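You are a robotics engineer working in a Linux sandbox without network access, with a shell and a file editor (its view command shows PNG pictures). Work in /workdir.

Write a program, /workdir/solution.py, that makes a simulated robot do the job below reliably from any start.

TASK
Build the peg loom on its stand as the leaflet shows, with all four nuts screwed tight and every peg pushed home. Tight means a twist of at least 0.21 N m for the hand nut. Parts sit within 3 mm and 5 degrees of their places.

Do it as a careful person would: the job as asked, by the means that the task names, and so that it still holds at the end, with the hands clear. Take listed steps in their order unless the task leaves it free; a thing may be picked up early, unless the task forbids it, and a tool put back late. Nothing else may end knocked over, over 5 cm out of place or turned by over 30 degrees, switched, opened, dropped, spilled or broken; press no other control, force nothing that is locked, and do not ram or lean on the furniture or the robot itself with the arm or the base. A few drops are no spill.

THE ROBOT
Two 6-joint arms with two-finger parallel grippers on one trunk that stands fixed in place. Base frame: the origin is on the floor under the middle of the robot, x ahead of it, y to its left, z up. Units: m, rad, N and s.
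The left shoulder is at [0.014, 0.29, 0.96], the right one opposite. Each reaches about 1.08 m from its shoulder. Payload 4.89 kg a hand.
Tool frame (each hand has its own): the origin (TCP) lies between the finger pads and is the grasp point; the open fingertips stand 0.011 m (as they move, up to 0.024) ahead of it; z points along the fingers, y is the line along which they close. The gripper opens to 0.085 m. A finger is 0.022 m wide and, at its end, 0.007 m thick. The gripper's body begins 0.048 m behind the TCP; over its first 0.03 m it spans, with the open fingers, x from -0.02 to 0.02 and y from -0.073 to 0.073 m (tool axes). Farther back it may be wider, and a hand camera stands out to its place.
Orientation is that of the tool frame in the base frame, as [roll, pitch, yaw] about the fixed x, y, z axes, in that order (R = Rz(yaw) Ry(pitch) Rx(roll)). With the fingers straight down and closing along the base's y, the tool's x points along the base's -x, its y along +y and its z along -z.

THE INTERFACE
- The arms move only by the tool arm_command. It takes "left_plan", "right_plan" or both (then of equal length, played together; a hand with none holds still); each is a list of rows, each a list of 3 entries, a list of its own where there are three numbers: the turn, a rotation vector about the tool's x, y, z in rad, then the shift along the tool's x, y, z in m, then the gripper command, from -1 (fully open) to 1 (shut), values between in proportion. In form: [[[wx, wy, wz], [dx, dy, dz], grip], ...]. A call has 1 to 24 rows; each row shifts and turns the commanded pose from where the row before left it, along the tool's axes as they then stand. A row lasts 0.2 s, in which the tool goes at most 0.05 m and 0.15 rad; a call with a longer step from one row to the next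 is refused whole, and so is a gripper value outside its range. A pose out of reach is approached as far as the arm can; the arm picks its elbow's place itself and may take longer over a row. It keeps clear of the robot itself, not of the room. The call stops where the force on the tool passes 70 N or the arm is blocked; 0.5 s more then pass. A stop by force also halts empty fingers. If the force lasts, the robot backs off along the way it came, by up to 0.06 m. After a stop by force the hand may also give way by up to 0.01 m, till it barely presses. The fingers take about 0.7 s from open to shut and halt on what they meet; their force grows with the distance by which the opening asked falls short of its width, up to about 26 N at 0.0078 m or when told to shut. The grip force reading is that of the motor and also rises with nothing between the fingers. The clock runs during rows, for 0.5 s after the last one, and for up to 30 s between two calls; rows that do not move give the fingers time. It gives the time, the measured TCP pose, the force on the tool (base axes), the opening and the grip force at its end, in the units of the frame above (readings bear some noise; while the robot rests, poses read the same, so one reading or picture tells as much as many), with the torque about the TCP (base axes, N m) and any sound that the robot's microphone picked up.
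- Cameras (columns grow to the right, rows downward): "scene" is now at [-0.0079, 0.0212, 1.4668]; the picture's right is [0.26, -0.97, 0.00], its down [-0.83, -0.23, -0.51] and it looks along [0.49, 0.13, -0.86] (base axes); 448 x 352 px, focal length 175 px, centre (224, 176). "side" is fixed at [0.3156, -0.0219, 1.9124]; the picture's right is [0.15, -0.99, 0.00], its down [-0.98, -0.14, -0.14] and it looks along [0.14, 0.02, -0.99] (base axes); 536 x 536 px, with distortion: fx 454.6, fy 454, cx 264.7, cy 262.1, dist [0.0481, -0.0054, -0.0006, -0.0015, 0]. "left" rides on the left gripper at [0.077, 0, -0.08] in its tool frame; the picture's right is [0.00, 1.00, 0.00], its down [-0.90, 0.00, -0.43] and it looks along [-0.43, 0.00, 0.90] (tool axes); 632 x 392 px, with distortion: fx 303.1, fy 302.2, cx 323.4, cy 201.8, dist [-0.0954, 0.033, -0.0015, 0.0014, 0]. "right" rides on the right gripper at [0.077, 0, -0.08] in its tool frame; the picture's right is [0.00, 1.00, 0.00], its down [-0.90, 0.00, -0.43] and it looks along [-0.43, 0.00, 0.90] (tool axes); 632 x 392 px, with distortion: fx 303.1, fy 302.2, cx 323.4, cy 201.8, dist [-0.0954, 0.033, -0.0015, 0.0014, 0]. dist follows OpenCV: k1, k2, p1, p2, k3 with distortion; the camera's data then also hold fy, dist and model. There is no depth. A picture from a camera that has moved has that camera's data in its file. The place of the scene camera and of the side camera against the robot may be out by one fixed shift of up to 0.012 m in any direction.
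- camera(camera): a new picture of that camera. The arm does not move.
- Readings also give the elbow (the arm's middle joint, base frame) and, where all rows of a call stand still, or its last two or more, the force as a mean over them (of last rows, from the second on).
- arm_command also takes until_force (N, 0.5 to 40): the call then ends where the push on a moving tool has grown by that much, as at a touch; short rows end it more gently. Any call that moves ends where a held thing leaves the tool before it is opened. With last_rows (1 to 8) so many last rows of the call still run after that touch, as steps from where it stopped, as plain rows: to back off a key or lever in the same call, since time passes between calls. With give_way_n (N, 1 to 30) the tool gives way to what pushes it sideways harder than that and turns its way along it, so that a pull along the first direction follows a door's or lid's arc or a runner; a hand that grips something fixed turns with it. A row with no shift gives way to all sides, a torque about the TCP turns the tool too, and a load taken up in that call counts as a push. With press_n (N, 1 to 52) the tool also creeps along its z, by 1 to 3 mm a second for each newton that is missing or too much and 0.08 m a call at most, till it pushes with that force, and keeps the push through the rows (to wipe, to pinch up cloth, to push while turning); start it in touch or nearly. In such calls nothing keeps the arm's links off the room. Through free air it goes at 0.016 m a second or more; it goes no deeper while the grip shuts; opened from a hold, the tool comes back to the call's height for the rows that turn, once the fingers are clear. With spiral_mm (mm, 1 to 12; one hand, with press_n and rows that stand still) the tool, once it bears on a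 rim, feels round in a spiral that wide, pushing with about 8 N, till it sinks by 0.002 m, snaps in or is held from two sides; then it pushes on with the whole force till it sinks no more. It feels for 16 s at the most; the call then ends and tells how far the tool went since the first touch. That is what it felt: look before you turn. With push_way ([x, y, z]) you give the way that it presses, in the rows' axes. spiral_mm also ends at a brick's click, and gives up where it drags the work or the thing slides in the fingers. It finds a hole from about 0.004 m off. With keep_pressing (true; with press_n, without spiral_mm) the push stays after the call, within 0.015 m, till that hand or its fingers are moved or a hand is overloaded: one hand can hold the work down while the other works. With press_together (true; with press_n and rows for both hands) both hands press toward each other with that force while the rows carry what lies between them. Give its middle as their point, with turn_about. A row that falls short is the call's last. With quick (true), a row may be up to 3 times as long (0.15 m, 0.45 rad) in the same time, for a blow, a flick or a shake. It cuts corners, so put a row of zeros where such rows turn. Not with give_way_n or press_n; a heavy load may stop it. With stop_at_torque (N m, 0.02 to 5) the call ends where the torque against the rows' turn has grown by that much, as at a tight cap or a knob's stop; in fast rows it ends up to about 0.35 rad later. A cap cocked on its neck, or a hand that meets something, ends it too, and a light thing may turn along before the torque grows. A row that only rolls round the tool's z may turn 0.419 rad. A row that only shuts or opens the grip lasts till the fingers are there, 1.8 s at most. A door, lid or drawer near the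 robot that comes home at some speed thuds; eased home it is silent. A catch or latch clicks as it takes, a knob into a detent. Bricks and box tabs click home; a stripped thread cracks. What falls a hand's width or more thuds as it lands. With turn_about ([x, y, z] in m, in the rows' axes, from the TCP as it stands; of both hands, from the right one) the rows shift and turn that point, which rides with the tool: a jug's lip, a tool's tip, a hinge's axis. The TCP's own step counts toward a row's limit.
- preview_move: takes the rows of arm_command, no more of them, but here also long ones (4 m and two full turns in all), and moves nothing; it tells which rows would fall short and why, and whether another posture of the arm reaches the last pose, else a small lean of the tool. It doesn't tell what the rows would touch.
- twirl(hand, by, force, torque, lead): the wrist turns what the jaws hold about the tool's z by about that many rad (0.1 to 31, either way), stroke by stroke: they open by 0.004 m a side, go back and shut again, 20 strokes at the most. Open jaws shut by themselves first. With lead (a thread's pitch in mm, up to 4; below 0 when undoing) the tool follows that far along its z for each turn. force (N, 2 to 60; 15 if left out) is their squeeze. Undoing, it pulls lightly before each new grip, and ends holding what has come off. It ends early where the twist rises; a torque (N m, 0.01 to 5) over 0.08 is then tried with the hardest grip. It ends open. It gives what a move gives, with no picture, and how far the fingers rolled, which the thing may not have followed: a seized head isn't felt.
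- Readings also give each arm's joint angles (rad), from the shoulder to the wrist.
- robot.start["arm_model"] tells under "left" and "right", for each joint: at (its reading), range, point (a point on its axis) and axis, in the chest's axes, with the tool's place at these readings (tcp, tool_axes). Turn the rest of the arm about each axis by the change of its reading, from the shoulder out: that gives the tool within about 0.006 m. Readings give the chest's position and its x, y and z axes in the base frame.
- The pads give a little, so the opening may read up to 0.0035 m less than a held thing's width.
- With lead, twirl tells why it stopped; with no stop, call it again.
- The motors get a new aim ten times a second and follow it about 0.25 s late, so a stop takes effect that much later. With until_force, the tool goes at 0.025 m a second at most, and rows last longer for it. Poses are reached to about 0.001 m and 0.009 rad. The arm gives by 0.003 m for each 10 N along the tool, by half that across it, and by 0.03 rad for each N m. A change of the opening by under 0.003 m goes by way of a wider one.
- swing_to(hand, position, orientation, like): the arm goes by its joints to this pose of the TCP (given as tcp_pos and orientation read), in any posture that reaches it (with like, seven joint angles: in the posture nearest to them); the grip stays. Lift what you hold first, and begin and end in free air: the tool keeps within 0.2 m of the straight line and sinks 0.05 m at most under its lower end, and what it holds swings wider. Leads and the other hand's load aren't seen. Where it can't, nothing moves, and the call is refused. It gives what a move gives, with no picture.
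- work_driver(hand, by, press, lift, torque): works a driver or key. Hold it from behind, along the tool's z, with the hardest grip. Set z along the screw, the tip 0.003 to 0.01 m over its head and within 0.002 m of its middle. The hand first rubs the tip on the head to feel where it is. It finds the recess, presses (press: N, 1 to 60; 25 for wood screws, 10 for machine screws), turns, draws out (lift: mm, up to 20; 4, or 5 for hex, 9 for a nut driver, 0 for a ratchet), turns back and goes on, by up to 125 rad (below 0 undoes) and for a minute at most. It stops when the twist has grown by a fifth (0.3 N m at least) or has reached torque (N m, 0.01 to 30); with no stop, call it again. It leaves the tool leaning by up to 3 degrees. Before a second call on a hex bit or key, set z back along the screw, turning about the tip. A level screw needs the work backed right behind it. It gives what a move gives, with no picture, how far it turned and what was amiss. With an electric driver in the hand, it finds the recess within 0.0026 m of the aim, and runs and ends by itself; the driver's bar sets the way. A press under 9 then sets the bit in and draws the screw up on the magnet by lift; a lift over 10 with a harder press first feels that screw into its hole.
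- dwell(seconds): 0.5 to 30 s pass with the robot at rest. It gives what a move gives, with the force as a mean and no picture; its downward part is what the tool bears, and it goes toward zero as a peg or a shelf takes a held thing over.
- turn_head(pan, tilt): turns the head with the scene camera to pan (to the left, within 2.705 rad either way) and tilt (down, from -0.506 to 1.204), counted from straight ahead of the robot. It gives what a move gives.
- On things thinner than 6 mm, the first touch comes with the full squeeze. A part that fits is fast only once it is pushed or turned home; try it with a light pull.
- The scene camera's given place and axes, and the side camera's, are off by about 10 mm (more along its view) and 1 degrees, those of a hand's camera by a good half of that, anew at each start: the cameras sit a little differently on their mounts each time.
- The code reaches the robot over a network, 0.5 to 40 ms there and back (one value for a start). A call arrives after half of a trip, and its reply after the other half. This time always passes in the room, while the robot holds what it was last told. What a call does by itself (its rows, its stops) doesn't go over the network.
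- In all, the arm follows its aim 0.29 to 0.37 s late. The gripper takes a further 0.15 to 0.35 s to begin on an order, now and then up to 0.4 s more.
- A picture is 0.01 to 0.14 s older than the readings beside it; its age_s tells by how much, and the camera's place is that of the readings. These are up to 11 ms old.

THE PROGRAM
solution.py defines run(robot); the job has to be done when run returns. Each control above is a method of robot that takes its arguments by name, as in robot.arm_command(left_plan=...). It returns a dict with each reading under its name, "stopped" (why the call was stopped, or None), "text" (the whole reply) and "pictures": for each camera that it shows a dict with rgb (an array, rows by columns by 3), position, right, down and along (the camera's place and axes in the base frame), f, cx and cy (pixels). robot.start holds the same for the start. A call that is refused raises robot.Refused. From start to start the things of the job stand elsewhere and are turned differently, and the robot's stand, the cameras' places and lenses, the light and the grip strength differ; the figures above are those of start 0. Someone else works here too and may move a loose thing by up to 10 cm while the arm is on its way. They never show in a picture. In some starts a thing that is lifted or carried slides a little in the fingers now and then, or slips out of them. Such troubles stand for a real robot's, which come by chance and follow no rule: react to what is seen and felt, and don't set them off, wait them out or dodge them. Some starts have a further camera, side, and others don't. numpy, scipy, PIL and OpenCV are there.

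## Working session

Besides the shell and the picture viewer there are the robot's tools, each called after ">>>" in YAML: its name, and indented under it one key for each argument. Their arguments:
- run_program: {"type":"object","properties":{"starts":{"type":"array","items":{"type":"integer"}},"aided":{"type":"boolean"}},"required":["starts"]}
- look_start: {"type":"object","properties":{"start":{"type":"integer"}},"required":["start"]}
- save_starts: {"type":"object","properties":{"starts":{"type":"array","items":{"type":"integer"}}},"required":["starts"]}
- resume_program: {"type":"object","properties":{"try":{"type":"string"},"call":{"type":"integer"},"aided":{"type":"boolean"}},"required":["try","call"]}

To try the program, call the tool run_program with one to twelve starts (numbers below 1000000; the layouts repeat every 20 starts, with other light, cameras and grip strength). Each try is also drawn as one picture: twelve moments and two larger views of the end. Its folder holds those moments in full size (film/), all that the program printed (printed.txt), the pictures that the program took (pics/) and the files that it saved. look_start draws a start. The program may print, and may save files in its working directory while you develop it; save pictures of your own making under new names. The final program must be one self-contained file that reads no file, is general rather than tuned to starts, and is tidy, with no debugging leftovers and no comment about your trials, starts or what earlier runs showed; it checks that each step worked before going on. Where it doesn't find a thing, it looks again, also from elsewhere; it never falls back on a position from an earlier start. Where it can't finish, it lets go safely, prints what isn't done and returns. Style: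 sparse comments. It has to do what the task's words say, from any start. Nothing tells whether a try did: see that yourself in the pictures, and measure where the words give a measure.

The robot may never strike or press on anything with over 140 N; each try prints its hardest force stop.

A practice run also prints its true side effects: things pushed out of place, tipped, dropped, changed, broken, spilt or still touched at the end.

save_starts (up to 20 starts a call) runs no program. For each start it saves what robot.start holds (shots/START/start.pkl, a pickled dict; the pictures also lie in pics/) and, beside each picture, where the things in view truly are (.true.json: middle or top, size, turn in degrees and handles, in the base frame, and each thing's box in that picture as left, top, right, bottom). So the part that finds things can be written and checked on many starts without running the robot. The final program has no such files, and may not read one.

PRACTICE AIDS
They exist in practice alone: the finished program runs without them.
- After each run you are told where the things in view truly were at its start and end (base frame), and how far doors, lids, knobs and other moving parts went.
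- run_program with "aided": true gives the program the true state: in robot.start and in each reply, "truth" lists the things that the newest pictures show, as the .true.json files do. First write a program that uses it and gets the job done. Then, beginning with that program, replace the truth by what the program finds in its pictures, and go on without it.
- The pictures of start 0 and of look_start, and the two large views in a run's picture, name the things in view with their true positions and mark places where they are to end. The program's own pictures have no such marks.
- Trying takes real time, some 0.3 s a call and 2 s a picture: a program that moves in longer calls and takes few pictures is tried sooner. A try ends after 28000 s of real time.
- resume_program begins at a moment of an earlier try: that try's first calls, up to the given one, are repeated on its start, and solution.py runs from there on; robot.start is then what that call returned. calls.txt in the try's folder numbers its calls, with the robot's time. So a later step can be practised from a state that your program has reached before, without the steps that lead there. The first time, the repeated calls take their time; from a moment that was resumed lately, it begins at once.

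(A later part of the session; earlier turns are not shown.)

>>> run_program:
  starts: [48211,90734,135517,270402,333335,418869,507726,654318,781243,999980]

```text
start 48211: the program ran to its end; ended at 1635 s after 853 calls; force stops 0; side effects: none; picture: runs/045_start48211/film.png
truly, at the start (base frame, m): loom stand middle [0.565, 0.244, 0.773], turned -88.0 degrees; notched rail middle [0.471, 0.434, 0.749], turned 2.0 degrees; peg bar middle [0.458, 0.485, 0.749], turned 0.0 degrees; lease rod middle [0.323, 0.255, 0.758], turned -91.0 degrees; warp peg middle [0.496, -0.112, 0.76], turned -161.0 degrees; warp peg middle [0.335, 0.103, 0.76], turned -94.0 degrees; warp peg middle [0.641, 0.057, 0.76], turned 173.0 degrees; warp peg middle [0.496, 0.089, 0.76], turned -8.0 degrees; warp peg middle [0.484, 0.058, 0.76], turned -176.0 degrees; notched rail middle [0.543, 0.544, 0.749], turned 1.0 degrees; peg bar middle [0.562, 0.639, 0.749], turned -22.0 degrees; lease rod middle [0.367, 0.254, 0.758], turned -91.0 degrees; warp peg middle [0.672, -0.119, 0.76], turned -12.0 degrees; warp peg middle [0.48, -0.068, 0.76], turned -108.0 degrees; warp peg middle [0.371, 0.066, 0.76], turned 71.0 degrees; warp peg middle [0.716, 0.002, 0.76], turned 168.0 degrees
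truly, at the end (base frame, m): loom stand middle [0.563, 0.247, 0.773], turned -88.0 degrees; notched rail middle [0.56, 0.347, 0.769], turned 2.0 degrees; peg bar middle [0.644, 0.25, 0.787], turned -88.0 degrees; lease rod middle [0.537, 0.247, 0.775], turned -89.0 degrees; warp peg middle [0.481, 0.276, 0.802], turned -132.0 degrees; warp peg middle [0.483, 0.215, 0.802], turned -78.0 degrees; warp peg middle [0.645, 0.219, 0.802], turned -180.0 degrees; warp peg middle [0.644, 0.25, 0.802], turned 15.0 degrees; warp peg middle [0.644, 0.281, 0.802], turned -158.0 degrees; notched rail middle [0.565, 0.147, 0.769], turned 2.0 degrees; peg bar middle [0.481, 0.245, 0.787], turned -88.0 degrees; lease rod middle [0.589, 0.248, 0.775], turned -89.0 degrees; warp peg middle [0.479, 0.307, 0.802], turned 34.0 degrees; warp peg middle [0.481, 0.246, 0.802], turned -80.0 degrees; warp peg middle [0.483, 0.183, 0.802], turned 88.0 degrees; warp peg middle [0.642, 0.312, 0.802], turned -172.0 degrees
the loom is built

start 90734: the program ran to its end; ended at 1753 s after 1051 calls; force stops 0; side effects: none; picture: runs/045_start90734/film.png
truly, at the start (base frame, m): loom stand middle [0.447, 0.213, 0.773], turned -91.0 degrees; notched rail middle [0.396, 0.372, 0.749], turned -3.0 degrees; peg bar middle [0.469, 0.456, 0.749], turned -15.0 degrees; lease rod middle [0.222, 0.175, 0.758], turned -91.0 degrees; warp peg middle [0.58, 0.101, 0.76], turned 22.0 degrees; warp peg middle [0.38, 0.056, 0.76], turned -58.0 degrees; warp peg middle [0.618, -0.071, 0.76], turned 152.0 degrees; warp peg middle [0.38, -0.043, 0.76], turned 172.0 degrees; warp peg middle [0.245, 0.026, 0.76], turned 71.0 degrees; notched rail middle [0.424, 0.553, 0.749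], turned 2.0 degrees; peg bar middle [0.448, 0.615, 0.749], turned 6.0 degrees; lease rod middle [0.266, 0.175, 0.758], turned -91.0 degrees; warp peg middle [0.323, -0.055, 0.76], turned 153.0 degrees; warp peg middle [0.488, -0.18, 0.746], turned 161.0 degrees; warp peg middle [0.36, 0.008, 0.76], turned 73.0 degrees; warp peg middle [0.283, -0.108, 0.76], turned 69.0 degrees
truly, at the end (base frame, m): loom stand middle [0.446, 0.214, 0.773], turned -93.0 degrees; notched rail middle [0.451, 0.315, 0.769], turned -3.0 degrees; peg bar middle [0.527, 0.211, 0.787], turned -93.0 degrees; lease rod middle [0.42, 0.215, 0.775], turned -93.0 degrees; warp peg middle [0.524, 0.149, 0.802], turned -9.0 degrees; warp peg middle [0.525, 0.18, 0.802], turned -46.0 degrees; warp peg middle [0.531, 0.272, 0.802], turned 173.0 degrees; warp peg middle [0.529, 0.241, 0.802], turned -158.0 degrees; warp peg middle [0.361, 0.157, 0.802], turned 86.0 degrees; notched rail middle [0.441, 0.115, 0.769], turned -3.0 degrees; peg bar middle [0.364, 0.219, 0.787], turned -93.0 degrees; lease rod middle [0.472, 0.214, 0.775], turned -93.0 degrees; warp peg middle [0.363, 0.188, 0.802], turned 172.0 degrees; warp peg middle [0.367, 0.281, 0.802], turned -58.0 degrees; warp peg middle [0.527, 0.211, 0.802], turned 100.0 degrees; warp peg middle [0.364, 0.219, 0.802], turned 98.0 degrees
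trying again: the fingers met something beside the bar
trying again: the peg is not where it was
trying again: the peg lies the other way round
the loom is built

start 135517: the program ran to its end; ended at 3036 s after 1484 calls; force stops 0; side effects: none; picture: runs/045_start135517/film.png
truly, at the start (base frame, m): loom stand middle [0.702, 0.087, 0.773], turned -133.0 degrees; notched rail middle [0.77, 0.265, 0.749], turned -58.0 degrees; peg bar middle [0.797, 0.341, 0.749], turned -45.0 degrees; lease rod middle [0.559, 0.219, 0.758], turned -135.0 degrees; warp peg middle [0.676, -0.263, 0.76], turned 99.0 degrees; warp peg middle [0.429, -0.009, 0.76], turned 57.0 degrees; warp peg middle [0.635, -0.11, 0.76], turned -130.0 degrees; warp peg middle [0.628, -0.148, 0.76], turned 103.0 degrees; warp peg middle [0.408, 0.02, 0.76], turned -165.0 degrees; notched rail middle [0.897, 0.329, 0.749], turned -45.0 degrees; peg bar middle [0.99, 0.332, 0.749], turned -58.0 degrees; lease rod middle [0.59, 0.188, 0.758], turned -135.0 degrees; warp peg middle [0.476, 0.084, 0.76], turned 36.0 degrees; warp peg middle [0.644, -0.297, 0.76], turned -168.0 degrees; warp peg middle [0.722, -0.094, 0.76], turned -17.0 degrees; warp peg middle [0.451, 0.043, 0.76], turned -172.0 degrees
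truly, at the end (base frame, m): loom stand middle [0.699, 0.085, 0.773], turned -134.0 degrees; notched rail middle [0.768, 0.157, 0.769], turned -44.0 degrees; peg bar middle [0.758, 0.028, 0.787], turned -134.0 degrees; lease rod middle [0.681, 0.104, 0.775], turned -134.0 degrees; warp peg middle [0.663, 0.164, 0.802], turned 130.0 degrees; warp peg middle [0.619, 0.12, 0.802], turned 90.0 degrees; warp peg middle [0.758, 0.028, 0.802], turned -56.0 degrees; warp peg middle [0.78, 0.051, 0.802], turned 120.0 degrees; warp peg middle [0.641, 0.142, 0.802], turned -149.0 degrees; notched rail middle [0.629, 0.013, 0.769], turned -44.0 degrees; peg bar middle [0.641, 0.142, 0.787], turned -134.0 degrees; lease rod middle [0.717, 0.067, 0.775], turned -134.0 degrees; warp peg middle [0.801, 0.073, 0.802], turned 46.0 degrees; warp peg middle [0.649, -0.29, 0.76], turned -55.0 degrees; warp peg middle [0.737, 0.006, 0.802], turned 33.0 degrees; warp peg middle [0.598, 0.098, 0.802], turned -164.0 degrees
stopped: gave up on a peg
not done: 1 x peg not in place

start 270402: the program ran to its end; ended at 1670 s after 953 calls; force stops 0; side effects: none; picture: runs/045_start270402/film.png
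truly, at the start (base frame, m): loom stand middle [0.479, 0.205, 0.773], turned -178.0 degrees; notched rail middle [0.431, 0.357, 0.749], turned -176.0 degrees; peg bar middle [0.402, 0.408, 0.749], turned 0.0 degrees; lease rod middle [0.244, 0.151, 0.758], turned -107.0 degrees; warp peg middle [0.595, -0.186, 0.76], turned 149.0 degrees; warp peg middle [0.339, -0.136, 0.76], turned -21.0 degrees; warp peg middle [0.293, -0.137, 0.76], turned 166.0 degrees; warp peg middle [0.365, -0.078, 0.76], turned 9.0 degrees; warp peg middle [0.549, -0.026, 0.76], turned -148.0 degrees; notched rail middle [0.337, 0.472, 0.749], turned 0.0 degrees; peg bar middle [0.4, 0.536, 0.749], turned -9.0 degrees; lease rod middle [0.286, 0.138, 0.758], turned -107.0 degrees; warp peg middle [0.319, -0.085, 0.76], turned -137.0 degrees; warp peg middle [0.355, -0.225, 0.76], turned -111.0 degrees; warp peg middle [0.383, -0.143, 0.76], turned 135.0 degrees; warp peg middle [0.241, -0.085, 0.76], turned -58.0 degrees
truly, at the end (base frame, m): loom stand middle [0.481, 0.208, 0.773], turned -179.0 degrees; notched rail middle [0.581, 0.21, 0.769], turned 91.0 degrees; peg bar middle [0.48, 0.291, 0.787], turned 1.0 degrees; lease rod middle [0.481, 0.183, 0.775], turned 1.0 degrees; warp peg middle [0.45, 0.125, 0.802], turned 161.0 degrees; warp peg middle [0.512, 0.126, 0.802], turned 7.0 degrees; warp peg middle [0.482, 0.126, 0.802], turned -155.0 degrees; warp peg middle [0.511, 0.291, 0.802], turned 51.0 degrees; warp peg middle [0.541, 0.291, 0.802], turned -117.0 degrees; notched rail middle [0.38, 0.207, 0.769], turned -89.0 degrees; peg bar middle [0.482, 0.126, 0.787], turned 1.0 degrees; lease rod middle [0.478, 0.235, 0.775], turned -179.0 degrees; warp peg middle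 [0.479, 0.291, 0.802], turned -86.0 degrees; warp peg middle [0.419, 0.125, 0.802], turned -84.0 degrees; warp peg middle [0.544, 0.127, 0.802], turned 170.0 degrees; warp peg middle [0.418, 0.29, 0.802], turned -2.0 degrees
trying again: the rail is canted on a stud
the loom is built

start 333335: the program ran to its end; ended at 1824 s after 983 calls; force stops 0; side effects: none; picture: runs/045_start333335/film.png
truly, at the start (base frame, m): loom stand middle [0.737, 0.058, 0.773], turned -141.0 degrees; notched rail middle [0.791, 0.245, 0.749], turned -44.0 degrees; peg bar middle [0.88, 0.237, 0.749], turned -47.0 degrees; lease rod middle [0.562, 0.17, 0.758], turned -133.0 degrees; warp peg middle [0.381, -0.124, 0.76], turned -69.0 degrees; warp peg middle [0.463, -0.221, 0.76], turned -47.0 degrees; warp peg middle [0.626, -0.284, 0.76], turned 59.0 degrees; warp peg middle [0.497, -0.043, 0.76], turned -135.0 degrees; warp peg middle [0.372, 0.013, 0.76], turned 133.0 degrees; notched rail middle [0.882, 0.318, 0.749], turned -46.0 degrees; peg bar middle [1.017, 0.324, 0.749], turned 151.0 degrees; lease rod middle [0.595, 0.14, 0.758], turned -133.0 degrees; warp peg middle [0.546, 0.007, 0.76], turned 2.0 degrees; warp peg middle [0.635, -0.177, 0.76], turned -49.0 degrees; warp peg middle [0.468, 0.0, 0.76], turned -8.0 degrees; warp peg middle [0.445, 0.139, 0.76], turned 104.0 degrees
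truly, at the end (base frame, m): loom stand middle [0.736, 0.057, 0.773], turned -142.0 degrees; notched rail middle [0.815, 0.119, 0.769], turned -52.0 degrees; peg bar middle [0.787, -0.008, 0.787], turned -142.0 degrees; lease rod middle [0.72, 0.078, 0.775], turned -142.0 degrees; warp peg middle [0.686, 0.121, 0.802], turned -37.0 degrees; warp peg middle [0.71, 0.14, 0.802], turned -32.0 degrees; warp peg middle [0.836, 0.03, 0.802], turned 21.0 degrees; warp peg middle [0.787, -0.009, 0.802], turned 141.0 degrees; warp peg middle [0.661, 0.102, 0.802], turned 150.0 degrees; notched rail middle [0.657, -0.004, 0.769], turned -52.0 degrees; peg bar middle [0.686, 0.121, 0.787], turned -142.0 degrees; lease rod middle [0.751, 0.036, 0.775], turned -142.0 degrees; warp peg middle [0.763, -0.028, 0.802], turned -11.0 degrees; warp peg middle [0.738, -0.047, 0.802], turned -50.0 degrees; warp peg middle [0.811, 0.01, 0.802], turned -16.0 degrees; warp peg middle [0.637, 0.083, 0.802], turned 98.0 degrees
trying again: the peg has slipped out
the loom is built

start 418869: the program ran to its end; ended at 1621 s after 943 calls; force stops 0; side effects: none; picture: runs/045_start418869/film.png
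truly, at the start (base frame, m): loom stand middle [0.478, 0.209, 0.773], turned -92.0 degrees; notched rail middle [0.388, 0.39, 0.749], turned -174.0 degrees; peg bar middle [0.433, 0.448, 0.749], turned -1.0 degrees; lease rod middle [0.29, 0.21, 0.758], turned -90.0 degrees; warp peg middle [0.613, 0.064, 0.76], turned -170.0 degrees; warp peg middle [0.422, -0.142, 0.76], turned 171.0 degrees; warp peg middle [0.278, -0.006, 0.76], turned -40.0 degrees; warp peg middle [0.28, 0.062, 0.76], turned 97.0 degrees; warp peg middle [0.347, 0.042, 0.76], turned 126.0 degrees; notched rail middle [0.44, 0.5, 0.749], turned 0.0 degrees; peg bar middle [0.376, 0.574, 0.749], turned 167.0 degrees; lease rod middle [0.334, 0.21, 0.758], turned -90.0 degrees; warp peg middle [0.338, -0.104, 0.76], turned -47.0 degrees; warp peg middle [0.626, -0.004, 0.76], turned -39.0 degrees; warp peg middle [0.284, -0.081, 0.76], turned 160.0 degrees; warp peg middle [0.44, -0.039, 0.76], turned -111.0 degrees
truly, at the end (base frame, m): loom stand middle [0.478, 0.212, 0.773], turned -92.0 degrees; notched rail middle [0.481, 0.312, 0.769], turned 178.0 degrees; peg bar middle [0.56, 0.21, 0.787], turned -92.0 degrees; lease rod middle [0.452, 0.214, 0.775], turned -92.0 degrees; warp peg middle [0.558, 0.148, 0.802], turned -167.0 degrees; warp peg middle [0.398, 0.246, 0.802], turned -154.0 degrees; warp peg middle [0.395, 0.153, 0.802], turned -15.0 degrees; warp peg middle [0.562, 0.272, 0.802], turned 132.0 degrees; warp peg middle [0.56, 0.21, 0.802], turned 154.0 degrees; notched rail middle [0.475, 0.112, 0.769], turned -1.0 degrees; peg bar middle [0.397, 0.215, 0.787], turned 88.0 degrees; lease rod middle [0.504, 0.211, 0.775], turned -92.0 degrees; warp peg middle [0.396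, 0.215, 0.802], turned -10.0 degrees; warp peg middle [0.559, 0.179, 0.802], turned -24.0 degrees; warp peg middle [0.396, 0.184, 0.802], turned -175.0 degrees; warp peg middle [0.561, 0.241, 0.802], turned -84.0 degrees
the loom is built

start 507726: the program ran to its end; ended at 1664 s after 891 calls; force stops 0; side effects: none; picture: runs/045_start507726/film.png
truly, at the start (base frame, m): loom stand middle [0.574, 0.174, 0.773], turned -90.0 degrees; notched rail middle [0.582, 0.338, 0.749], turned -6.0 degrees; peg bar middle [0.538, 0.395, 0.749], turned -2.0 degrees; lease rod middle [0.334, 0.161, 0.758], turned -82.0 degrees; warp peg middle [0.314, -0.013, 0.76], turned 138.0 degrees; warp peg middle [0.655, -0.061, 0.76], turned -150.0 degrees; warp peg middle [0.407, -0.072, 0.76], turned 44.0 degrees; warp peg middle [0.668, 0.017, 0.76], turned 119.0 degrees; warp peg middle [0.381, -0.03, 0.76], turned 18.0 degrees; notched rail middle [0.559, 0.484, 0.749], turned -9.0 degrees; peg bar middle [0.494, 0.562, 0.749], turned -5.0 degrees; lease rod middle [0.377, 0.167, 0.758], turned -82.0 degrees; warp peg middle [0.495, -0.186, 0.746], turned 92.0 degrees; warp peg middle [0.63, -0.172, 0.76], turned -86.0 degrees; warp peg middle [0.632, 0.015, 0.76], turned -117.0 degrees; warp peg middle [0.43, -0.127, 0.76], turned 135.0 degrees
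truly, at the end (base frame, m): loom stand middle [0.568, 0.179, 0.773], turned -93.0 degrees; notched rail middle [0.573, 0.278, 0.769], turned -3.0 degrees; peg bar middle [0.65, 0.175, 0.787], turned -93.0 degrees; lease rod middle [0.542, 0.18, 0.775], turned -93.0 degrees; warp peg middle [0.483, 0.154, 0.802], turned 158.0 degrees; warp peg middle [0.65, 0.175, 0.802], turned -136.0 degrees; warp peg middle [0.482, 0.123, 0.802], turned 69.0 degrees; warp peg middle [0.647, 0.113, 0.802], turned 84.0 degrees; warp peg middle [0.653, 0.237, 0.802], turned 58.0 degrees; notched rail middle [0.563, 0.078, 0.769], turned -3.0 degrees; peg bar middle [0.485, 0.185, 0.787], turned -93.0 degrees; lease rod middle [0.594, 0.177, 0.775], turned -93.0 degrees; warp peg middle [0.489, 0.246, 0.802], turned 131.0 degrees; warp peg middle [0.487, 0.215, 0.802], turned -65.0 degrees; warp peg middle [0.648, 0.144, 0.802], turned -108.0 degrees; warp peg middle [0.486, 0.185, 0.802], turned 158.0 degrees
trying again: the nut was not caught squarely
the loom is built

start 654318: the program ran to its end; ended at 1519 s after 843 calls; force stops 0; side effects: none; picture: runs/045_start654318/film.png
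truly, at the start (base frame, m): loom stand middle [0.483, 0.223, 0.773], turned -87.0 degrees; notched rail middle [0.44, 0.382, 0.749], turned 0.0 degrees; peg bar middle [0.425, 0.432, 0.749], turned -179.0 degrees; lease rod middle [0.272, 0.217, 0.758], turned -94.0 degrees; warp peg middle [0.364, -0.063, 0.76], turned 56.0 degrees; warp peg middle [0.263, -0.055, 0.76], turned 152.0 degrees; warp peg middle [0.513, -0.175, 0.76], turned -122.0 degrees; warp peg middle [0.617, 0.086, 0.76], turned 20.0 degrees; warp peg middle [0.552, -0.035, 0.746], turned 102.0 degrees; notched rail middle [0.456, 0.518, 0.749], turned 3.0 degrees; peg bar middle [0.528, 0.601, 0.749], turned -9.0 degrees; lease rod middle [0.316, 0.214, 0.758], turned -94.0 degrees; warp peg middle [0.329, -0.114, 0.76], turned 94.0 degrees; warp peg middle [0.397, -0.063, 0.76], turned 92.0 degrees; warp peg middle [0.696, 0.056, 0.76], turned 121.0 degrees; warp peg middle [0.391, -0.126, 0.76], turned 77.0 degrees
truly, at the end (base frame, m): loom stand middle [0.482, 0.224, 0.773], turned -88.0 degrees; notched rail middle [0.477, 0.324, 0.769], turned 2.0 degrees; peg bar middle [0.564, 0.228, 0.787], turned 92.0 degrees; lease rod middle [0.455, 0.223, 0.775], turned -88.0 degrees; warp peg middle [0.561, 0.29, 0.802], turned 106.0 degrees; warp peg middle [0.402, 0.159, 0.802], turned -160.0 degrees; warp peg middle [0.398, 0.252, 0.802], turned -103.0 degrees; warp peg middle [0.567, 0.166, 0.802], turned 23.0 degrees; warp peg middle [0.397, 0.283, 0.802], turned 74.0 degrees; notched rail middle [0.485, 0.124, 0.769], turned 3.0 degrees; peg bar middle [0.399, 0.221, 0.787], turned -88.0 degrees; lease rod middle [0.507, 0.224, 0.775], turned -88.0 degrees; warp peg middle [0.4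, 0.19, 0.802], turned 120.0 degrees; warp peg middle [0.563, 0.259, 0.802], turned 134.0 degrees; warp peg middle [0.565, 0.197, 0.802], turned 132.0 degrees; warp peg middle [0.399, 0.221, 0.802], turned 98.0 degrees
the loom is built

start 781243: the program ran to its end; ended at 1464 s after 812 calls; force stops 0; side effects: none; picture: runs/045_start781243/film.png
truly, at the start (base frame, m): loom stand middle [0.477, 0.118, 0.773], turned -81.0 degrees; notched rail middle [0.39, 0.282, 0.749], turned 0.0 degrees; peg bar middle [0.408, 0.344, 0.749], turned 1.0 degrees; lease rod middle [0.22, 0.127, 0.758], turned -96.0 degrees; warp peg middle [0.537, -0.149, 0.76], turned 32.0 degrees; warp peg middle [0.581, -0.264, 0.76], turned -72.0 degrees; warp peg middle [0.381, -0.095, 0.76], turned -25.0 degrees; warp peg middle [0.341, -0.261, 0.76], turned -102.0 degrees; warp peg middle [0.387, -0.146, 0.76], turned 122.0 degrees; notched rail middle [0.368, 0.395, 0.749], turned 3.0 degrees; peg bar middle [0.402, 0.493, 0.749], turned 22.0 degrees; lease rod middle [0.264, 0.123, 0.758], turned -96.0 degrees; warp peg middle [0.58, -0.075, 0.76], turned 61.0 degrees; warp peg middle [0.24, -0.047, 0.76], turned 155.0 degrees; warp peg middle [0.344, -0.23, 0.76], turned 91.0 degrees; warp peg middle [0.358, -0.191, 0.76], turned 70.0 degrees
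truly, at the end (base frame, m): loom stand middle [0.479, 0.117, 0.773], turned -81.0 degrees; notched rail middle [0.463, 0.216, 0.769], turned 9.0 degrees; peg bar middle [0.559, 0.13, 0.787], turned -81.0 degrees; lease rod middle [0.453, 0.113, 0.775], turned -81.0 degrees; warp peg middle [0.564, 0.1, 0.802], turned 56.0 degrees; warp peg middle [0.388, 0.167, 0.802], turned -89.0 degrees; warp peg middle [0.56, 0.13, 0.802], turned -1.0 degrees; warp peg middle [0.393, 0.136, 0.802], turned -79.0 degrees; warp peg middle [0.55, 0.192, 0.802], turned 159.0 degrees; notched rail middle [0.494, 0.018, 0.769], turned 9.0 degrees; peg bar middle [0.397, 0.106, 0.787], turned -81.0 degrees; lease rod middle [0.504, 0.12, 0.775], turned -81.0 degrees; warp peg middle [0.569, 0.069, 0.802], turned 68.0 degrees; warp peg middle [0.406, 0.044, 0.802], turned 176.0 degrees; warp peg middle [0.398, 0.105, 0.802], turned 110.0 degrees; warp peg middle [0.402, 0.075, 0.802], turned 93.0 degrees
the loom is built

start 999980: the program ran to its end; ended at 1610 s after 874 calls; force stops 0; side effects: none; picture: runs/045_start999980/film.png
truly, at the start (base frame, m): loom stand middle [0.492, 0.11, 0.773], turned -90.0 degrees; notched rail middle [0.504, 0.284, 0.749], turned 168.0 degrees; peg bar middle [0.444, 0.354, 0.749], turned -2.0 degrees; lease rod middle [0.301, 0.163, 0.758], turned -89.0 degrees; warp peg middle [0.302, -0.248, 0.76], turned -75.0 degrees; warp peg middle [0.655, -0.158, 0.76], turned -60.0 degrees; warp peg middle [0.378, -0.239, 0.76], turned -24.0 degrees; warp peg middle [0.275, -0.198, 0.76], turned -45.0 degrees; warp peg middle [0.421, -0.181, 0.76], turned 166.0 degrees; notched rail middle [0.507, 0.426, 0.749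], turned 2.0 degrees; peg bar middle [0.452, 0.495, 0.749], turned 10.0 degrees; lease rod middle [0.345, 0.164, 0.758], turned -89.0 degrees; warp peg middle [0.641, -0.195, 0.76], turned 171.0 degrees; warp peg middle [0.606, -0.256, 0.76], turned -65.0 degrees; warp peg middle [0.436, -0.255, 0.76], turned -75.0 degrees; warp peg middle [0.373, -0.16, 0.76], turned 7.0 degrees
truly, at the end (base frame, m): loom stand middle [0.492, 0.108, 0.773], turned -92.0 degrees; notched rail middle [0.495, 0.208, 0.769], turned 178.0 degrees; peg bar middle [0.573, 0.105, 0.787], turned -92.0 degrees; lease rod middle [0.465, 0.109, 0.775], turned -92.0 degrees; warp peg middle [0.411, 0.142, 0.802], turned -38.0 degrees; warp peg middle [0.571, 0.043, 0.802], turned -51.0 degrees; warp peg middle [0.409, 0.081, 0.802], turned -2.0 degrees; warp peg middle [0.407, 0.049, 0.802], turned -25.0 degrees; warp peg middle [0.574, 0.136, 0.802], turned -165.0 degrees; notched rail middle [0.488, 0.008, 0.769], turned -2.0 degrees; peg bar middle [0.41, 0.111, 0.787], turned -92.0 degrees; lease rod middle [0.517, 0.107, 0.775], turned -92.0 degrees; warp peg middle [0.573, 0.105, 0.802], turned -175.0 degrees; warp peg middle [0.412, 0.174, 0.802], turned -36.0 degrees; warp peg middle [0.409, 0.111, 0.802], turned -52.0 degrees; warp peg middle [0.576, 0.167, 0.802], turned 23.0 degrees
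trying again: the rail has slipped out
trying again: the rail has slipped out
the loom is built
```

```bash
cd /workdir; sed -n '1186,1558p' solution.py
```

```text
class Builder:
    def __init__(self, robot):
        self.arms = [Arm(robot, side) for side in ('left', 'right')]
        self.faults = (Trouble, robot.Refused, ValueError, LookupError, RuntimeError, np.linalg.LinAlgError, cv2.error)
        self.random = np.random.default_rng(0)
        self.arm, self.bench, self.place, self.free = None, None, None, None
        self.failures, self.tight = 0, 0

    # Moving

    def use(self, arm):
        if self.arm not in (None, arm):
            self.travel(self.arm.park)
        self.arm = arm

    def route(self, goal):
        """Poses through free air to a goal, as low as the things on the table allow, or None."""
        arm, q = self.arm, self.arm.solve(goal)
        if q is None:
            return None
        cloud = np.r_[self.bench.cloud(arm.load), self.bench.clutter] if self.bench else np.zeros((0, 3))
        hand = hand_boxes(max(arm.width, 0.0425 * (1 - arm.order)))
        bodies = [(np.eye(4), hand)] + ([(arm.hold, np.array([span(arm.load.shape.half)]))] if arm.load else [])
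        table = self.bench.table if self.bench else 0

        def room(T):
            return np.min([np.r_[gaps(T @ at, boxes, cloud), lowest(T @ at, boxes) - table] for at, boxes in bodies], axis=0)

        tree, ends = cKDTree(cloud), np.minimum(room(arm.T), room(goal))
        elbowroom = np.clip(min(arm_room(arm, T, tree, self.bench) for T in (arm.T, goal)), -0.05, 0) - 0.003
        # An arm that has ended up too stretched or too near a limit needs some way to get out of that.
        grace = 0.15 * (arm.solve(arm.T) is None)
        for margin, z in itertools.product((0.02, 0.007), [0, *np.arange(max(arm.p[2], goal[2, 3]), HIGH + 0.08, 0.02)]):
            up, over = (shifted(T, max(z - T[2, 3], 0) * Z) for T in (arm.T, goal))
            path = arm.line(arm.T, up) + arm.line(up, over, arm.twist_to(q)) + arm.line(over, goal)
            need = np.minimum(ends, margin) - 0.003
            checked = (T for T in path[::3] if norm(T[:3, 3] - arm.p) >= grace)
            if all((room(T) >= need).all() for T in path) and all(arm_room(arm, T, tree, self.bench) > elbowroom for T in checked):
                return path
        return None

    def travel(self, goal):
        path = self.route(goal)
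        if path is None:
            raise Trouble(f'no free way for the {self.arm.side} arm')
        self.arm.follow(path)

    def ranked(self, arm, options, opening, part, hover):
        """Yields the hand poses that are free and within reach, the best first. Options are (penalty, pose)."""
        cloud, hand, rated = self.bench.cloud(part), hand_boxes(opening), []
        tree, all_round = cKDTree(cloud), cKDTree(np.r_[cloud, self.bench.clutter])
        for penalty, T in options:
            close = cloud[tree.query(T[:3, 3], 200)[1]]
            if T[2, 2] < -0.45 and lowest(T, hand) > self.bench.table + 0.001 and gaps(T, hand, close).min() > 0.001:
                near = cloud[norm(cloud - T[:3, 3], axis=1) < 0.33]
                room = min(gaps(U, hand, near).min(initial=1) for U in (T, backed(T, 0.02), backed(T, 0.05)))
                if room > 0.001:
                    wrist, penalty = arm.guess(T)[5], penalty + self.failures * self.random.random()
                    rated.append((penalty + 600 * max(0.008 - room, 0) + 0.3 * abs(wrist - arm.q[5]) + 3 * (abs(wrist) > 2.8), T))
        for _, T in sorted(rated, key=lambda item: item[0]):
            if all(arm_room(arm, U, all_round, self.bench) > 0 for U in (T, backed(T, hover))) and arm.reaches(backed(T, hover), T):
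                yield T

    # Looking

    def overview(self, reach=0.0):
        views = []
        for arm, y in ((self.arms[1], -0.15), (self.arms[0], 0.1), (self.arms[0], 0.42)):
            self.use(arm)
            arm.set_opening(0.085)
            for x, pitch in ((0.48, 0.4), (0.62, -0.1)):
                self.travel(pose([x - reach, y * (1 + 4 * reach), HIGH], tool(0, pitch)))
                views.append(arm.look())
        return views

    def survey(self, target, count, vantages=VANTAGES):
        """Pictures of a place from several sides."""
        arm, views = self.arm, []
        arm.set_opening(0.085)
        ahead, hand = heading(self.bench.stand.p - arm.points[0]) / 2, hand_boxes(0.085)
        cloud = np.r_[self.bench.cloud(), self.bench.clutter]
        tree = cKDTree(cloud)
        for yaw, pitch, aside, distance in vantages:
            R = tool(ahead + yaw, pitch)
            T = pose(target + R @ (aside * Y - CAMERA - distance * GAZE), R)
            path = gaps(T, hand, cloud).min() > 0.03 and arm_room(arm, T, tree, self.bench) > 0 and arm.reaches(T) and self.route(T)
            if path:
                arm.follow(path)
                views.append(arm.look())
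            if len(views) == count:
                break
        return views

    def prepare(self):
        """Finds the things on the table and calibrates both hand cameras on them."""
        for arm in self.arms:
            arm.step(shifted(arm.T, (HIGH - arm.p[2]) * Z), 0.04)
        for arm in self.arms:
            self.use(arm)
        for reach in (0, 0.08, -0.05):
            try:
                self.bench = None
                views = self.overview(reach)
                self.bench = bench = Bench(views)
                for arm in self.arms:
                    self.use(arm)
                    side = [t.p for t in bench.others(bench.stand) if t.shape is not LEAFLET and (t.p - bench.stand.p) @ (-bench.stand.p[1], bench.stand.p[0], 0) * arm.points[0, 1] > 0]
                    aim = bench.stand.p + np.clip(np.mean(side or [bench.stand.p], axis=0) - bench.stand.p, -0.18, 0.18)
                    views += self.survey(aim * (0.92, 1, 1), 7)
                    if bench.calibrate(arm, [view for view in views if view.arm is arm]) > 0.6:
                        raise Trouble(f'the pictures of the {arm.side} camera do not agree')
                break
            except self.faults as trouble:
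                print('looking again:', trouble)
        else:
            raise Trouble('the workplace could not be made out')
        bench.find_leaflets(views)
        bench.chart(views)
        bench.update(views, bench.stand.p, 0.5)
        bench.chart(views)
        lines = sorted((0.082, -0.082), key=lambda x: -norm(apply(bench.stand.T, x * X)[:2]))
        if lines[0] < 0:
            bench.place_stand(spun(bench.stand.T, np.pi))

    def look_at(self, place, count, vantages=VANTAGES):
        self.use(min(self.arms, key=lambda arm: abs(arm.distance(place) - 0.5) + 0.15 * (arm is not self.arm)))
        return self.survey(np.array([*place[:2], self.bench.table]), count, vantages)

    def spot_astray(self, shape, views, place):
        """Looks for a part that lies on or against something, then again from close by; gives it and how sure that is."""
        views = views + self.look_at(place, 2, VANTAGES[3:])
        part, sure = self.bench.find_astray(shape, views, place)
        if part:
            views += self.look_at(part.p, 3, CLOSE_VANTAGES)
            self.bench.update(views[::-1], part.p, 0.06)
        if not part or self.bench.missing(shape) <= 0:
            return None, 0
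        closer = self.bench.find_astray(shape, views, part.p)
        return (part, sure) if closer[1] < 0.5 and sure > 0.6 else closer

    def search(self, shape):
        """Looks around the place of the last work, and farther out while no loose part of that shape is known."""
        bench, guesses, located = self.bench, [(None, 0.4)], False
        sweep = [bench.stand.p + turn(a * Z) @ (0.24 * X) for a in (1.6, -1.6, 3.1, -0.7, 0.7, -2.4, 2.4)]
        for i, place in enumerate([self.place, bench.stand.p] + sweep):
            views = self.look_at(place, 3)
            located |= bool(views) and bench.update(views, place, 0.28)
            if views and bench.missing(shape) > 0:
                guesses.append(self.spot_astray(shape, views, place))
                if max(sure for _, sure in guesses) > (0.58 if i else 0.7):
                    break
            if located and (bench.missing(shape) <= 0 or i > 0 and any(part.shape is shape for part in bench.loose)):
                return
        part = max(guesses, key=lambda guess: guess[1])[0]
        if part:
            bench.loose.append(part)
        else:
            self.failures += 3

    # Handling

    def pinches(self, part, yaws, pitches, offsets, tips, width):
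        """Hand poses whose fingertips reach down to that height around points along the part, with penalties."""
        pads, options = hand_boxes(width)[:2], []
        for yaw, pitch, offset in itertools.product(yaws, pitches, offsets):
            T = pose(part.p + offset, tool(yaw, pitch)) @ pose((0.011 * np.sin(pitch), 0, 0.003 - pads[0, 1, 2]))
            height = max(tips + offset[2], self.bench.table + 0.002)
            options.append((8 * abs(pitch) + 100 * norm(offset), shifted(T, (height - lowest(T, pads)) * Z)))
        return options

    def grasps(self, part, overturn):
        """The hand poses that pinch a part squarely, to carry or to overturn it, and the width that they meet."""
        shape, standing = part.shape, abs(part.axis[2]) > 0.7
        yaws = np.arange(24) * np.pi / 12 if standing else heading(part.axis) + np.array([0, np.pi])
        if standing and shape is NUT:
            yaws = heading(part.T[:3, 0]) + (np.arange(12) + 0.5) * FACET
        width = 2 * (shape.half[np.abs(part.T[2, 1:3]).argmin() + 1] if shape.long else shape.half[0])
        offsets = (0, 0.02, -0.02, 0.04, -0.04) if shape.long else (0,) if standing else (0.009,) if shape is PEG else (0.003,)
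        pitches = (0,) if standing else (0, 0.25, -0.25, 0.5, -0.5)
        depth = 0.0005 if shape is PEG and standing else 0.008 if shape is ROD or shape is NUT and not part.upright else 0.0045
        if overturn and not shape.long:
            pitches = (0.96, 0.8, -0.6, -0.8) + (0.5, -0.35) * (shape is NUT and not standing)
        elif overturn and part.inverted:
            offsets, pitches, depth = span(shape.half[0] - 0.02), (0.96,), 0.007
        elif overturn:
            depth = 0.0075 - shape.half[1]
        options = self.pinches(part, yaws, pitches, np.outer(offsets, part.axis), part.p[2] - depth, width)
        return [(penalty + more, T @ inverse(part.T) @ grasp) for more, T in self.rolled(shape, part.T) for penalty, grasp in options], width

    def overturns(self, part, grasp):
        """Places for a part that is not upright, turned towards upright as far as the hand can take it."""
        axis = swing(grasp[:3, 2], -Z) if part.inverted else swing(part.T[:3, 2], Z)
        if part.shape.long:
            angle, short = (np.pi, 1.13) if part.inverted else (np.pi / 2, 0.8)
        else:
            angle, short = np.pi / 2, 0.4 * (part.shape is NUT and not part.inverted)
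        return self.bench.spots(part, turn(angle * axis / norm(axis)) @ part.T[:3, :3], -short * axis / norm(axis))

    @staticmethod
    def rolled(shape, T):
        """A rod is the same when rolled, which lets the hand lean away from the pegs."""
        return [(10 * abs(angle), T @ pose(0 * X, turn(angle * X))) for angle in ((0, 0.22, -0.22) if shape is ROD else (0,))]

    def alike(self, shape, target):
        return [option for angle in ((0, np.pi) if shape.long else np.arange(24) * np.pi / 12) for option in self.rolled(shape, spun(target, angle))]

    @staticmethod
    def places(targets, hold):
        return [(penalty, T @ inverse(hold)) for penalty, T in targets]

    def by_reach(self, *places):
        return sorted(self.arms, key=lambda arm: sum(abs(arm.distance(p) - 0.52) for p in places) + 0.15 * (arm is not self.arm))

    def plan(self, part, targets):
        """An arm and a grasp with which the part can be brought to one of the targets or, without any, be overturned."""
        options, width = self.grasps(part, not targets)
        for slack, arm in itertools.product((0.014, 0.008), self.by_reach(part.p, *(T[:3, 3] for _, T in targets[:1]))):
            for grasp in itertools.islice(self.ranked(arm, options, width + slack, part, 0.08), 12 if targets else 30):
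                places = self.places(targets or self.overturns(part, grasp), inverse(grasp) @ part.T)
                if next(self.ranked(arm, places, width + 0.012, part, 0.06), None) is not None:
                    return arm, inverse(part.T) @ grasp, width, slack
        return None

    def inspect(self, part, grasp):
        """Fits a part from above the hand pose that grasps it."""
        arm = self.arm
        high = grasp @ pose((0.03, 0, -0.15))
        wide = part.shape.long and arm_room(arm, high, cKDTree(self.bench.cloud()), self.bench) > 0 and self.route(high)
        if wide:
            arm.follow(wide)
        else:
            self.travel(backed(grasp, 0.08))
        view = arm.look()
        return best_fit(part, [view], self.bench.others(part), FLAT, 0.008), view

    def pinch(self, part, grasp, width, leeway):
        """Goes down to a grasp, unless it is held up by more than the leeway, and shuts the fingers."""
        arm, way = self.arm, grasp[:3, 2]
        above = backed(grasp, (part.cloud[:, 2].max() + 0.005 + leeway - lowest(grasp, hand_boxes(width)[:2])) / -way[2])
        arm.follow(self.route(above) or arm.line(arm.T, above))
        arm.settle(above, 0.001)
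        self.free = arm.force
        left = arm.advance(grasp, way, 5)
        if left > leeway:
            raise Trouble(f'the fingers met something beside the {part.shape.name}')
        arm.settle(backed(grasp, (left + 0.002) * bool(arm.stopped and left > 0.0015)), 0.0007, 3)
        arm.grip(0)
        arm.grip_width = arm.width

    def take(self, part, arm, grasp, width, slack):
        self.use(arm)
        arm.set_opening(width + slack)
        planned, self.place = part.T @ grasp, part.p
        fit, _ = self.inspect(part, planned)
        if not fit.good:
            raise Trouble(f'the {part.shape.name} is not where it was')
        if abs(part.axis[2]) > 0.7:
            facet = wrap(heading(fit.T[:3, 0]) - heading(part.T[:3, 0]), FACET) * (part.shape is NUT)
            grasp = spun(shifted(planned, fit.p - part.p), facet)
        elif fit.T[:3, 2] @ part.T[:3, 2] > 0:
            grasp = fit.T @ grasp
        else:
            part.T = fit.T
            raise Trouble(f'the {part.shape.name} lies the other way round')
        part.T = fit.T
        self.pinch(part, grasp, width, 0.0015)
        if not -0.0055 < arm.width - width < 0.003:
            raise Trouble(f'the {part.shape.name} was not caught squarely')
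        # The pads centre the part and square it up, so only its pitch and its place along them are as seen.
        seen, meant = inverse(arm.T) @ part.T, inverse(grasp) @ part.T
        pitch = rotvec(seen[:3, :3] @ meant[:3, :3].T)[1]
        arm.load, arm.hold = part, pose(seen[:3, 3] * (1, 0, 1), turn(pitch * Y) @ meant[:3, :3])

    def lift(self):
        """Raises the held part straight up until it is clear of all that is next to it."""
        arm = self.arm
        cloud, body = self.bench.cloud(arm.load), arm.load.cloud
        near = cloud[cKDTree(body[:, :2]).query(cloud[:, :2])[0] < 0.012, 2]
        arm.step(shifted(arm.T, np.clip(near.max(initial=0) + 0.02 - body[:, 2].min(), 0.035, 0.08) * Z))

    def release(self):
        arm = self.arm
        arm.load = None
        arm.grip(arm.width + 0.012)
        arm.step(backed(arm.T, 0.045), 0.012)

    def set_down(self, targets):
        """Lowers the held part to one of the targets until it touches the table."""
        arm, part = self.arm, self.arm.load
        hand, places = hand_boxes(arm.width + 0.012), self.places(targets, arm.hold)
        lifts = [max(self.bench.table + 0.0015 - lowest(T, hand), 0) for _, T in places]
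        places = [(penalty + 300 * lift, shifted(T, lift * Z)) for (penalty, T), lift in zip(places, lifts)]
        goal = next(self.ranked(arm, places, arm.width + 0.012, part, 0.06), None)
        if goal is None:
            raise Trouble(f'no free place for the {part.shape.name}')
        self.travel(shifted(goal, 0.04 * Z))
        arm.settle(shifted(goal, (0.03 if part.astray else 0.012) * Z), 0.002)
        free = arm.force
        arm.advance(shifted(goal, -0.003 * Z), -Z, 3, 0.002)
        arm.relax(free)
        arm.hold = inverse(arm.T) @ shifted(part.T, (self.bench.table - part.cloud[:, 2].min()) * Z)
        part.T, self.place = arm.T @ arm.hold, part.p

    def put_aside(self):
        """Lays the held part on the open table, the way up that it is nearest to."""
        part = self.arm.load
        up = min((rest[2, :3] for rest in part.shape.rests), key=lambda side: -side @ part.T[2, :3])
        level = turn(swing(part.axis, part.axis * (1, 1, 0) if abs(part.axis[2]) < 0.7 else np.sign(part.axis[2]) * Z)) @ part.T[:3, :3]
        if part.shape is not ROD and up @ level[2] > 0.95:
            level = turn(swing(level @ up, Z)) @ level
        self.set_down(self.bench.spots(part, level))
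        self.release()

    def relay(self, part, targets):
        """Moves a part to a free place from which it can be taken further; False if there is no such way."""
        spots = self.bench.spots(part, part.T[:3, :3])
        for spot in spots[1::3] if spots and self.plan(part, spots) else []:
            way = self.plan(Thing(part.shape, spot[1]), targets) and self.plan(part, [spot])
            if way:
                self.take(part, *way)
                self.lift()
                self.set_down([spot])
                self.release()
                return True
        return False

    def unfold(self):
        """Lowers a beam that leans on its far end until it lies; meanwhile it pivots between the pads."""
        arm, part = self.arm, self.arm.load
        foot = part.cloud[part.cloud[:, 2] < part.cloud[:, 2].min() + 0.002].mean(0)
        fall, lean, spoke = swing(part.T[:3, 2], Z), swing(arm.R[:, 2], -Z), apply(arm.T, 0.015 * Z) - foot
        path = [pose(foot + 0.99 * turn(t * fall) @ spoke, turn(min(1.3 * t, 1) * lean) @ arm.R) for t in np.arange(1, 20) * 0.05]
        arm.load, self.place = None, foot + turn(fall) @ spoke / 2
        arm.follow([backed(T, 0.015) for T in path])

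    def overturn(self, part, way):
        """Turns a part towards upright and looks how it came to rest."""
        inverted = part.inverted
        self.take(part, *way)
        targets = self.overturns(part, self.arm.T)
        self.lift()
        self.set_down(targets)
        part.astray = True
        if inverted and part.shape.long:
            self.unfold()
        self.release()
        self.search(part.shape)

    def tell_top(self, part):
        """Looks at the faces of a beam that lies on its side, to tell which is its top."""
        yaw = heading(part.T[:3, 2]) - heading(self.bench.stand.p - self.by_reach(part.p)[0].points[0]) / 2
        views = self.look_at(part.p, 2, [(yaw + side, pitch, 0, 0.24) for pitch in (-0.4, -0.2) for side in (0, np.pi)])
        if views:
            fits = [Fit(Thing(part.shape, spun(part.T, a)), views, self.bench.others(part)) for a in (0, np.pi)]
            part.T = max(fits, key=lambda fit: fit.score).T

    def rough_grasps(self, part):
        """Yields arms, hand poses, widths and openings that get some hold on a part which lies awkwardly."""
        own, frame, cloud = heading(part.axis), heading(self.bench.stand.T[:3, 0]), self.bench.cloud(part)
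        yaws = [own, own + np.pi / 2, frame, frame + np.pi / 2, own + 0.35, own - 0.35, own + 0.8, own - 0.8]
        for yaw in yaws[:1 if part.shape.long else None]:
            width = np.ptp(part.cloud @ tool(yaw)[:, 1])
            if part.shape.long:
                offsets = np.outer(self.bench.threaded(part) or np.linspace(-1, 1, 11) * (part.shape.half[0] - 0.01), part.axis)
            else:
                offsets = np.outer(np.arange(-3, 4) * 0.0035, turn(yaw * Z) @ X)
            options = self.pinches(part, (yaw, yaw + np.pi), np.arange(-6, 8) * 0.13, offsets, part.p[2] - 0.004, width)
            for slack, arm in itertools.product((0.018, 0.008), self.by_reach(part.p)):
                jaws = np.array([span(np.array([0.011, (width + slack) / 2, 0.023]))])
                for grasp in self.ranked(arm, options, width + slack, part, 0.08):
                    if part.shape.long or gaps(grasp, jaws, cloud).min() > 0:
                        yield arm, grasp, width, width + slack
```

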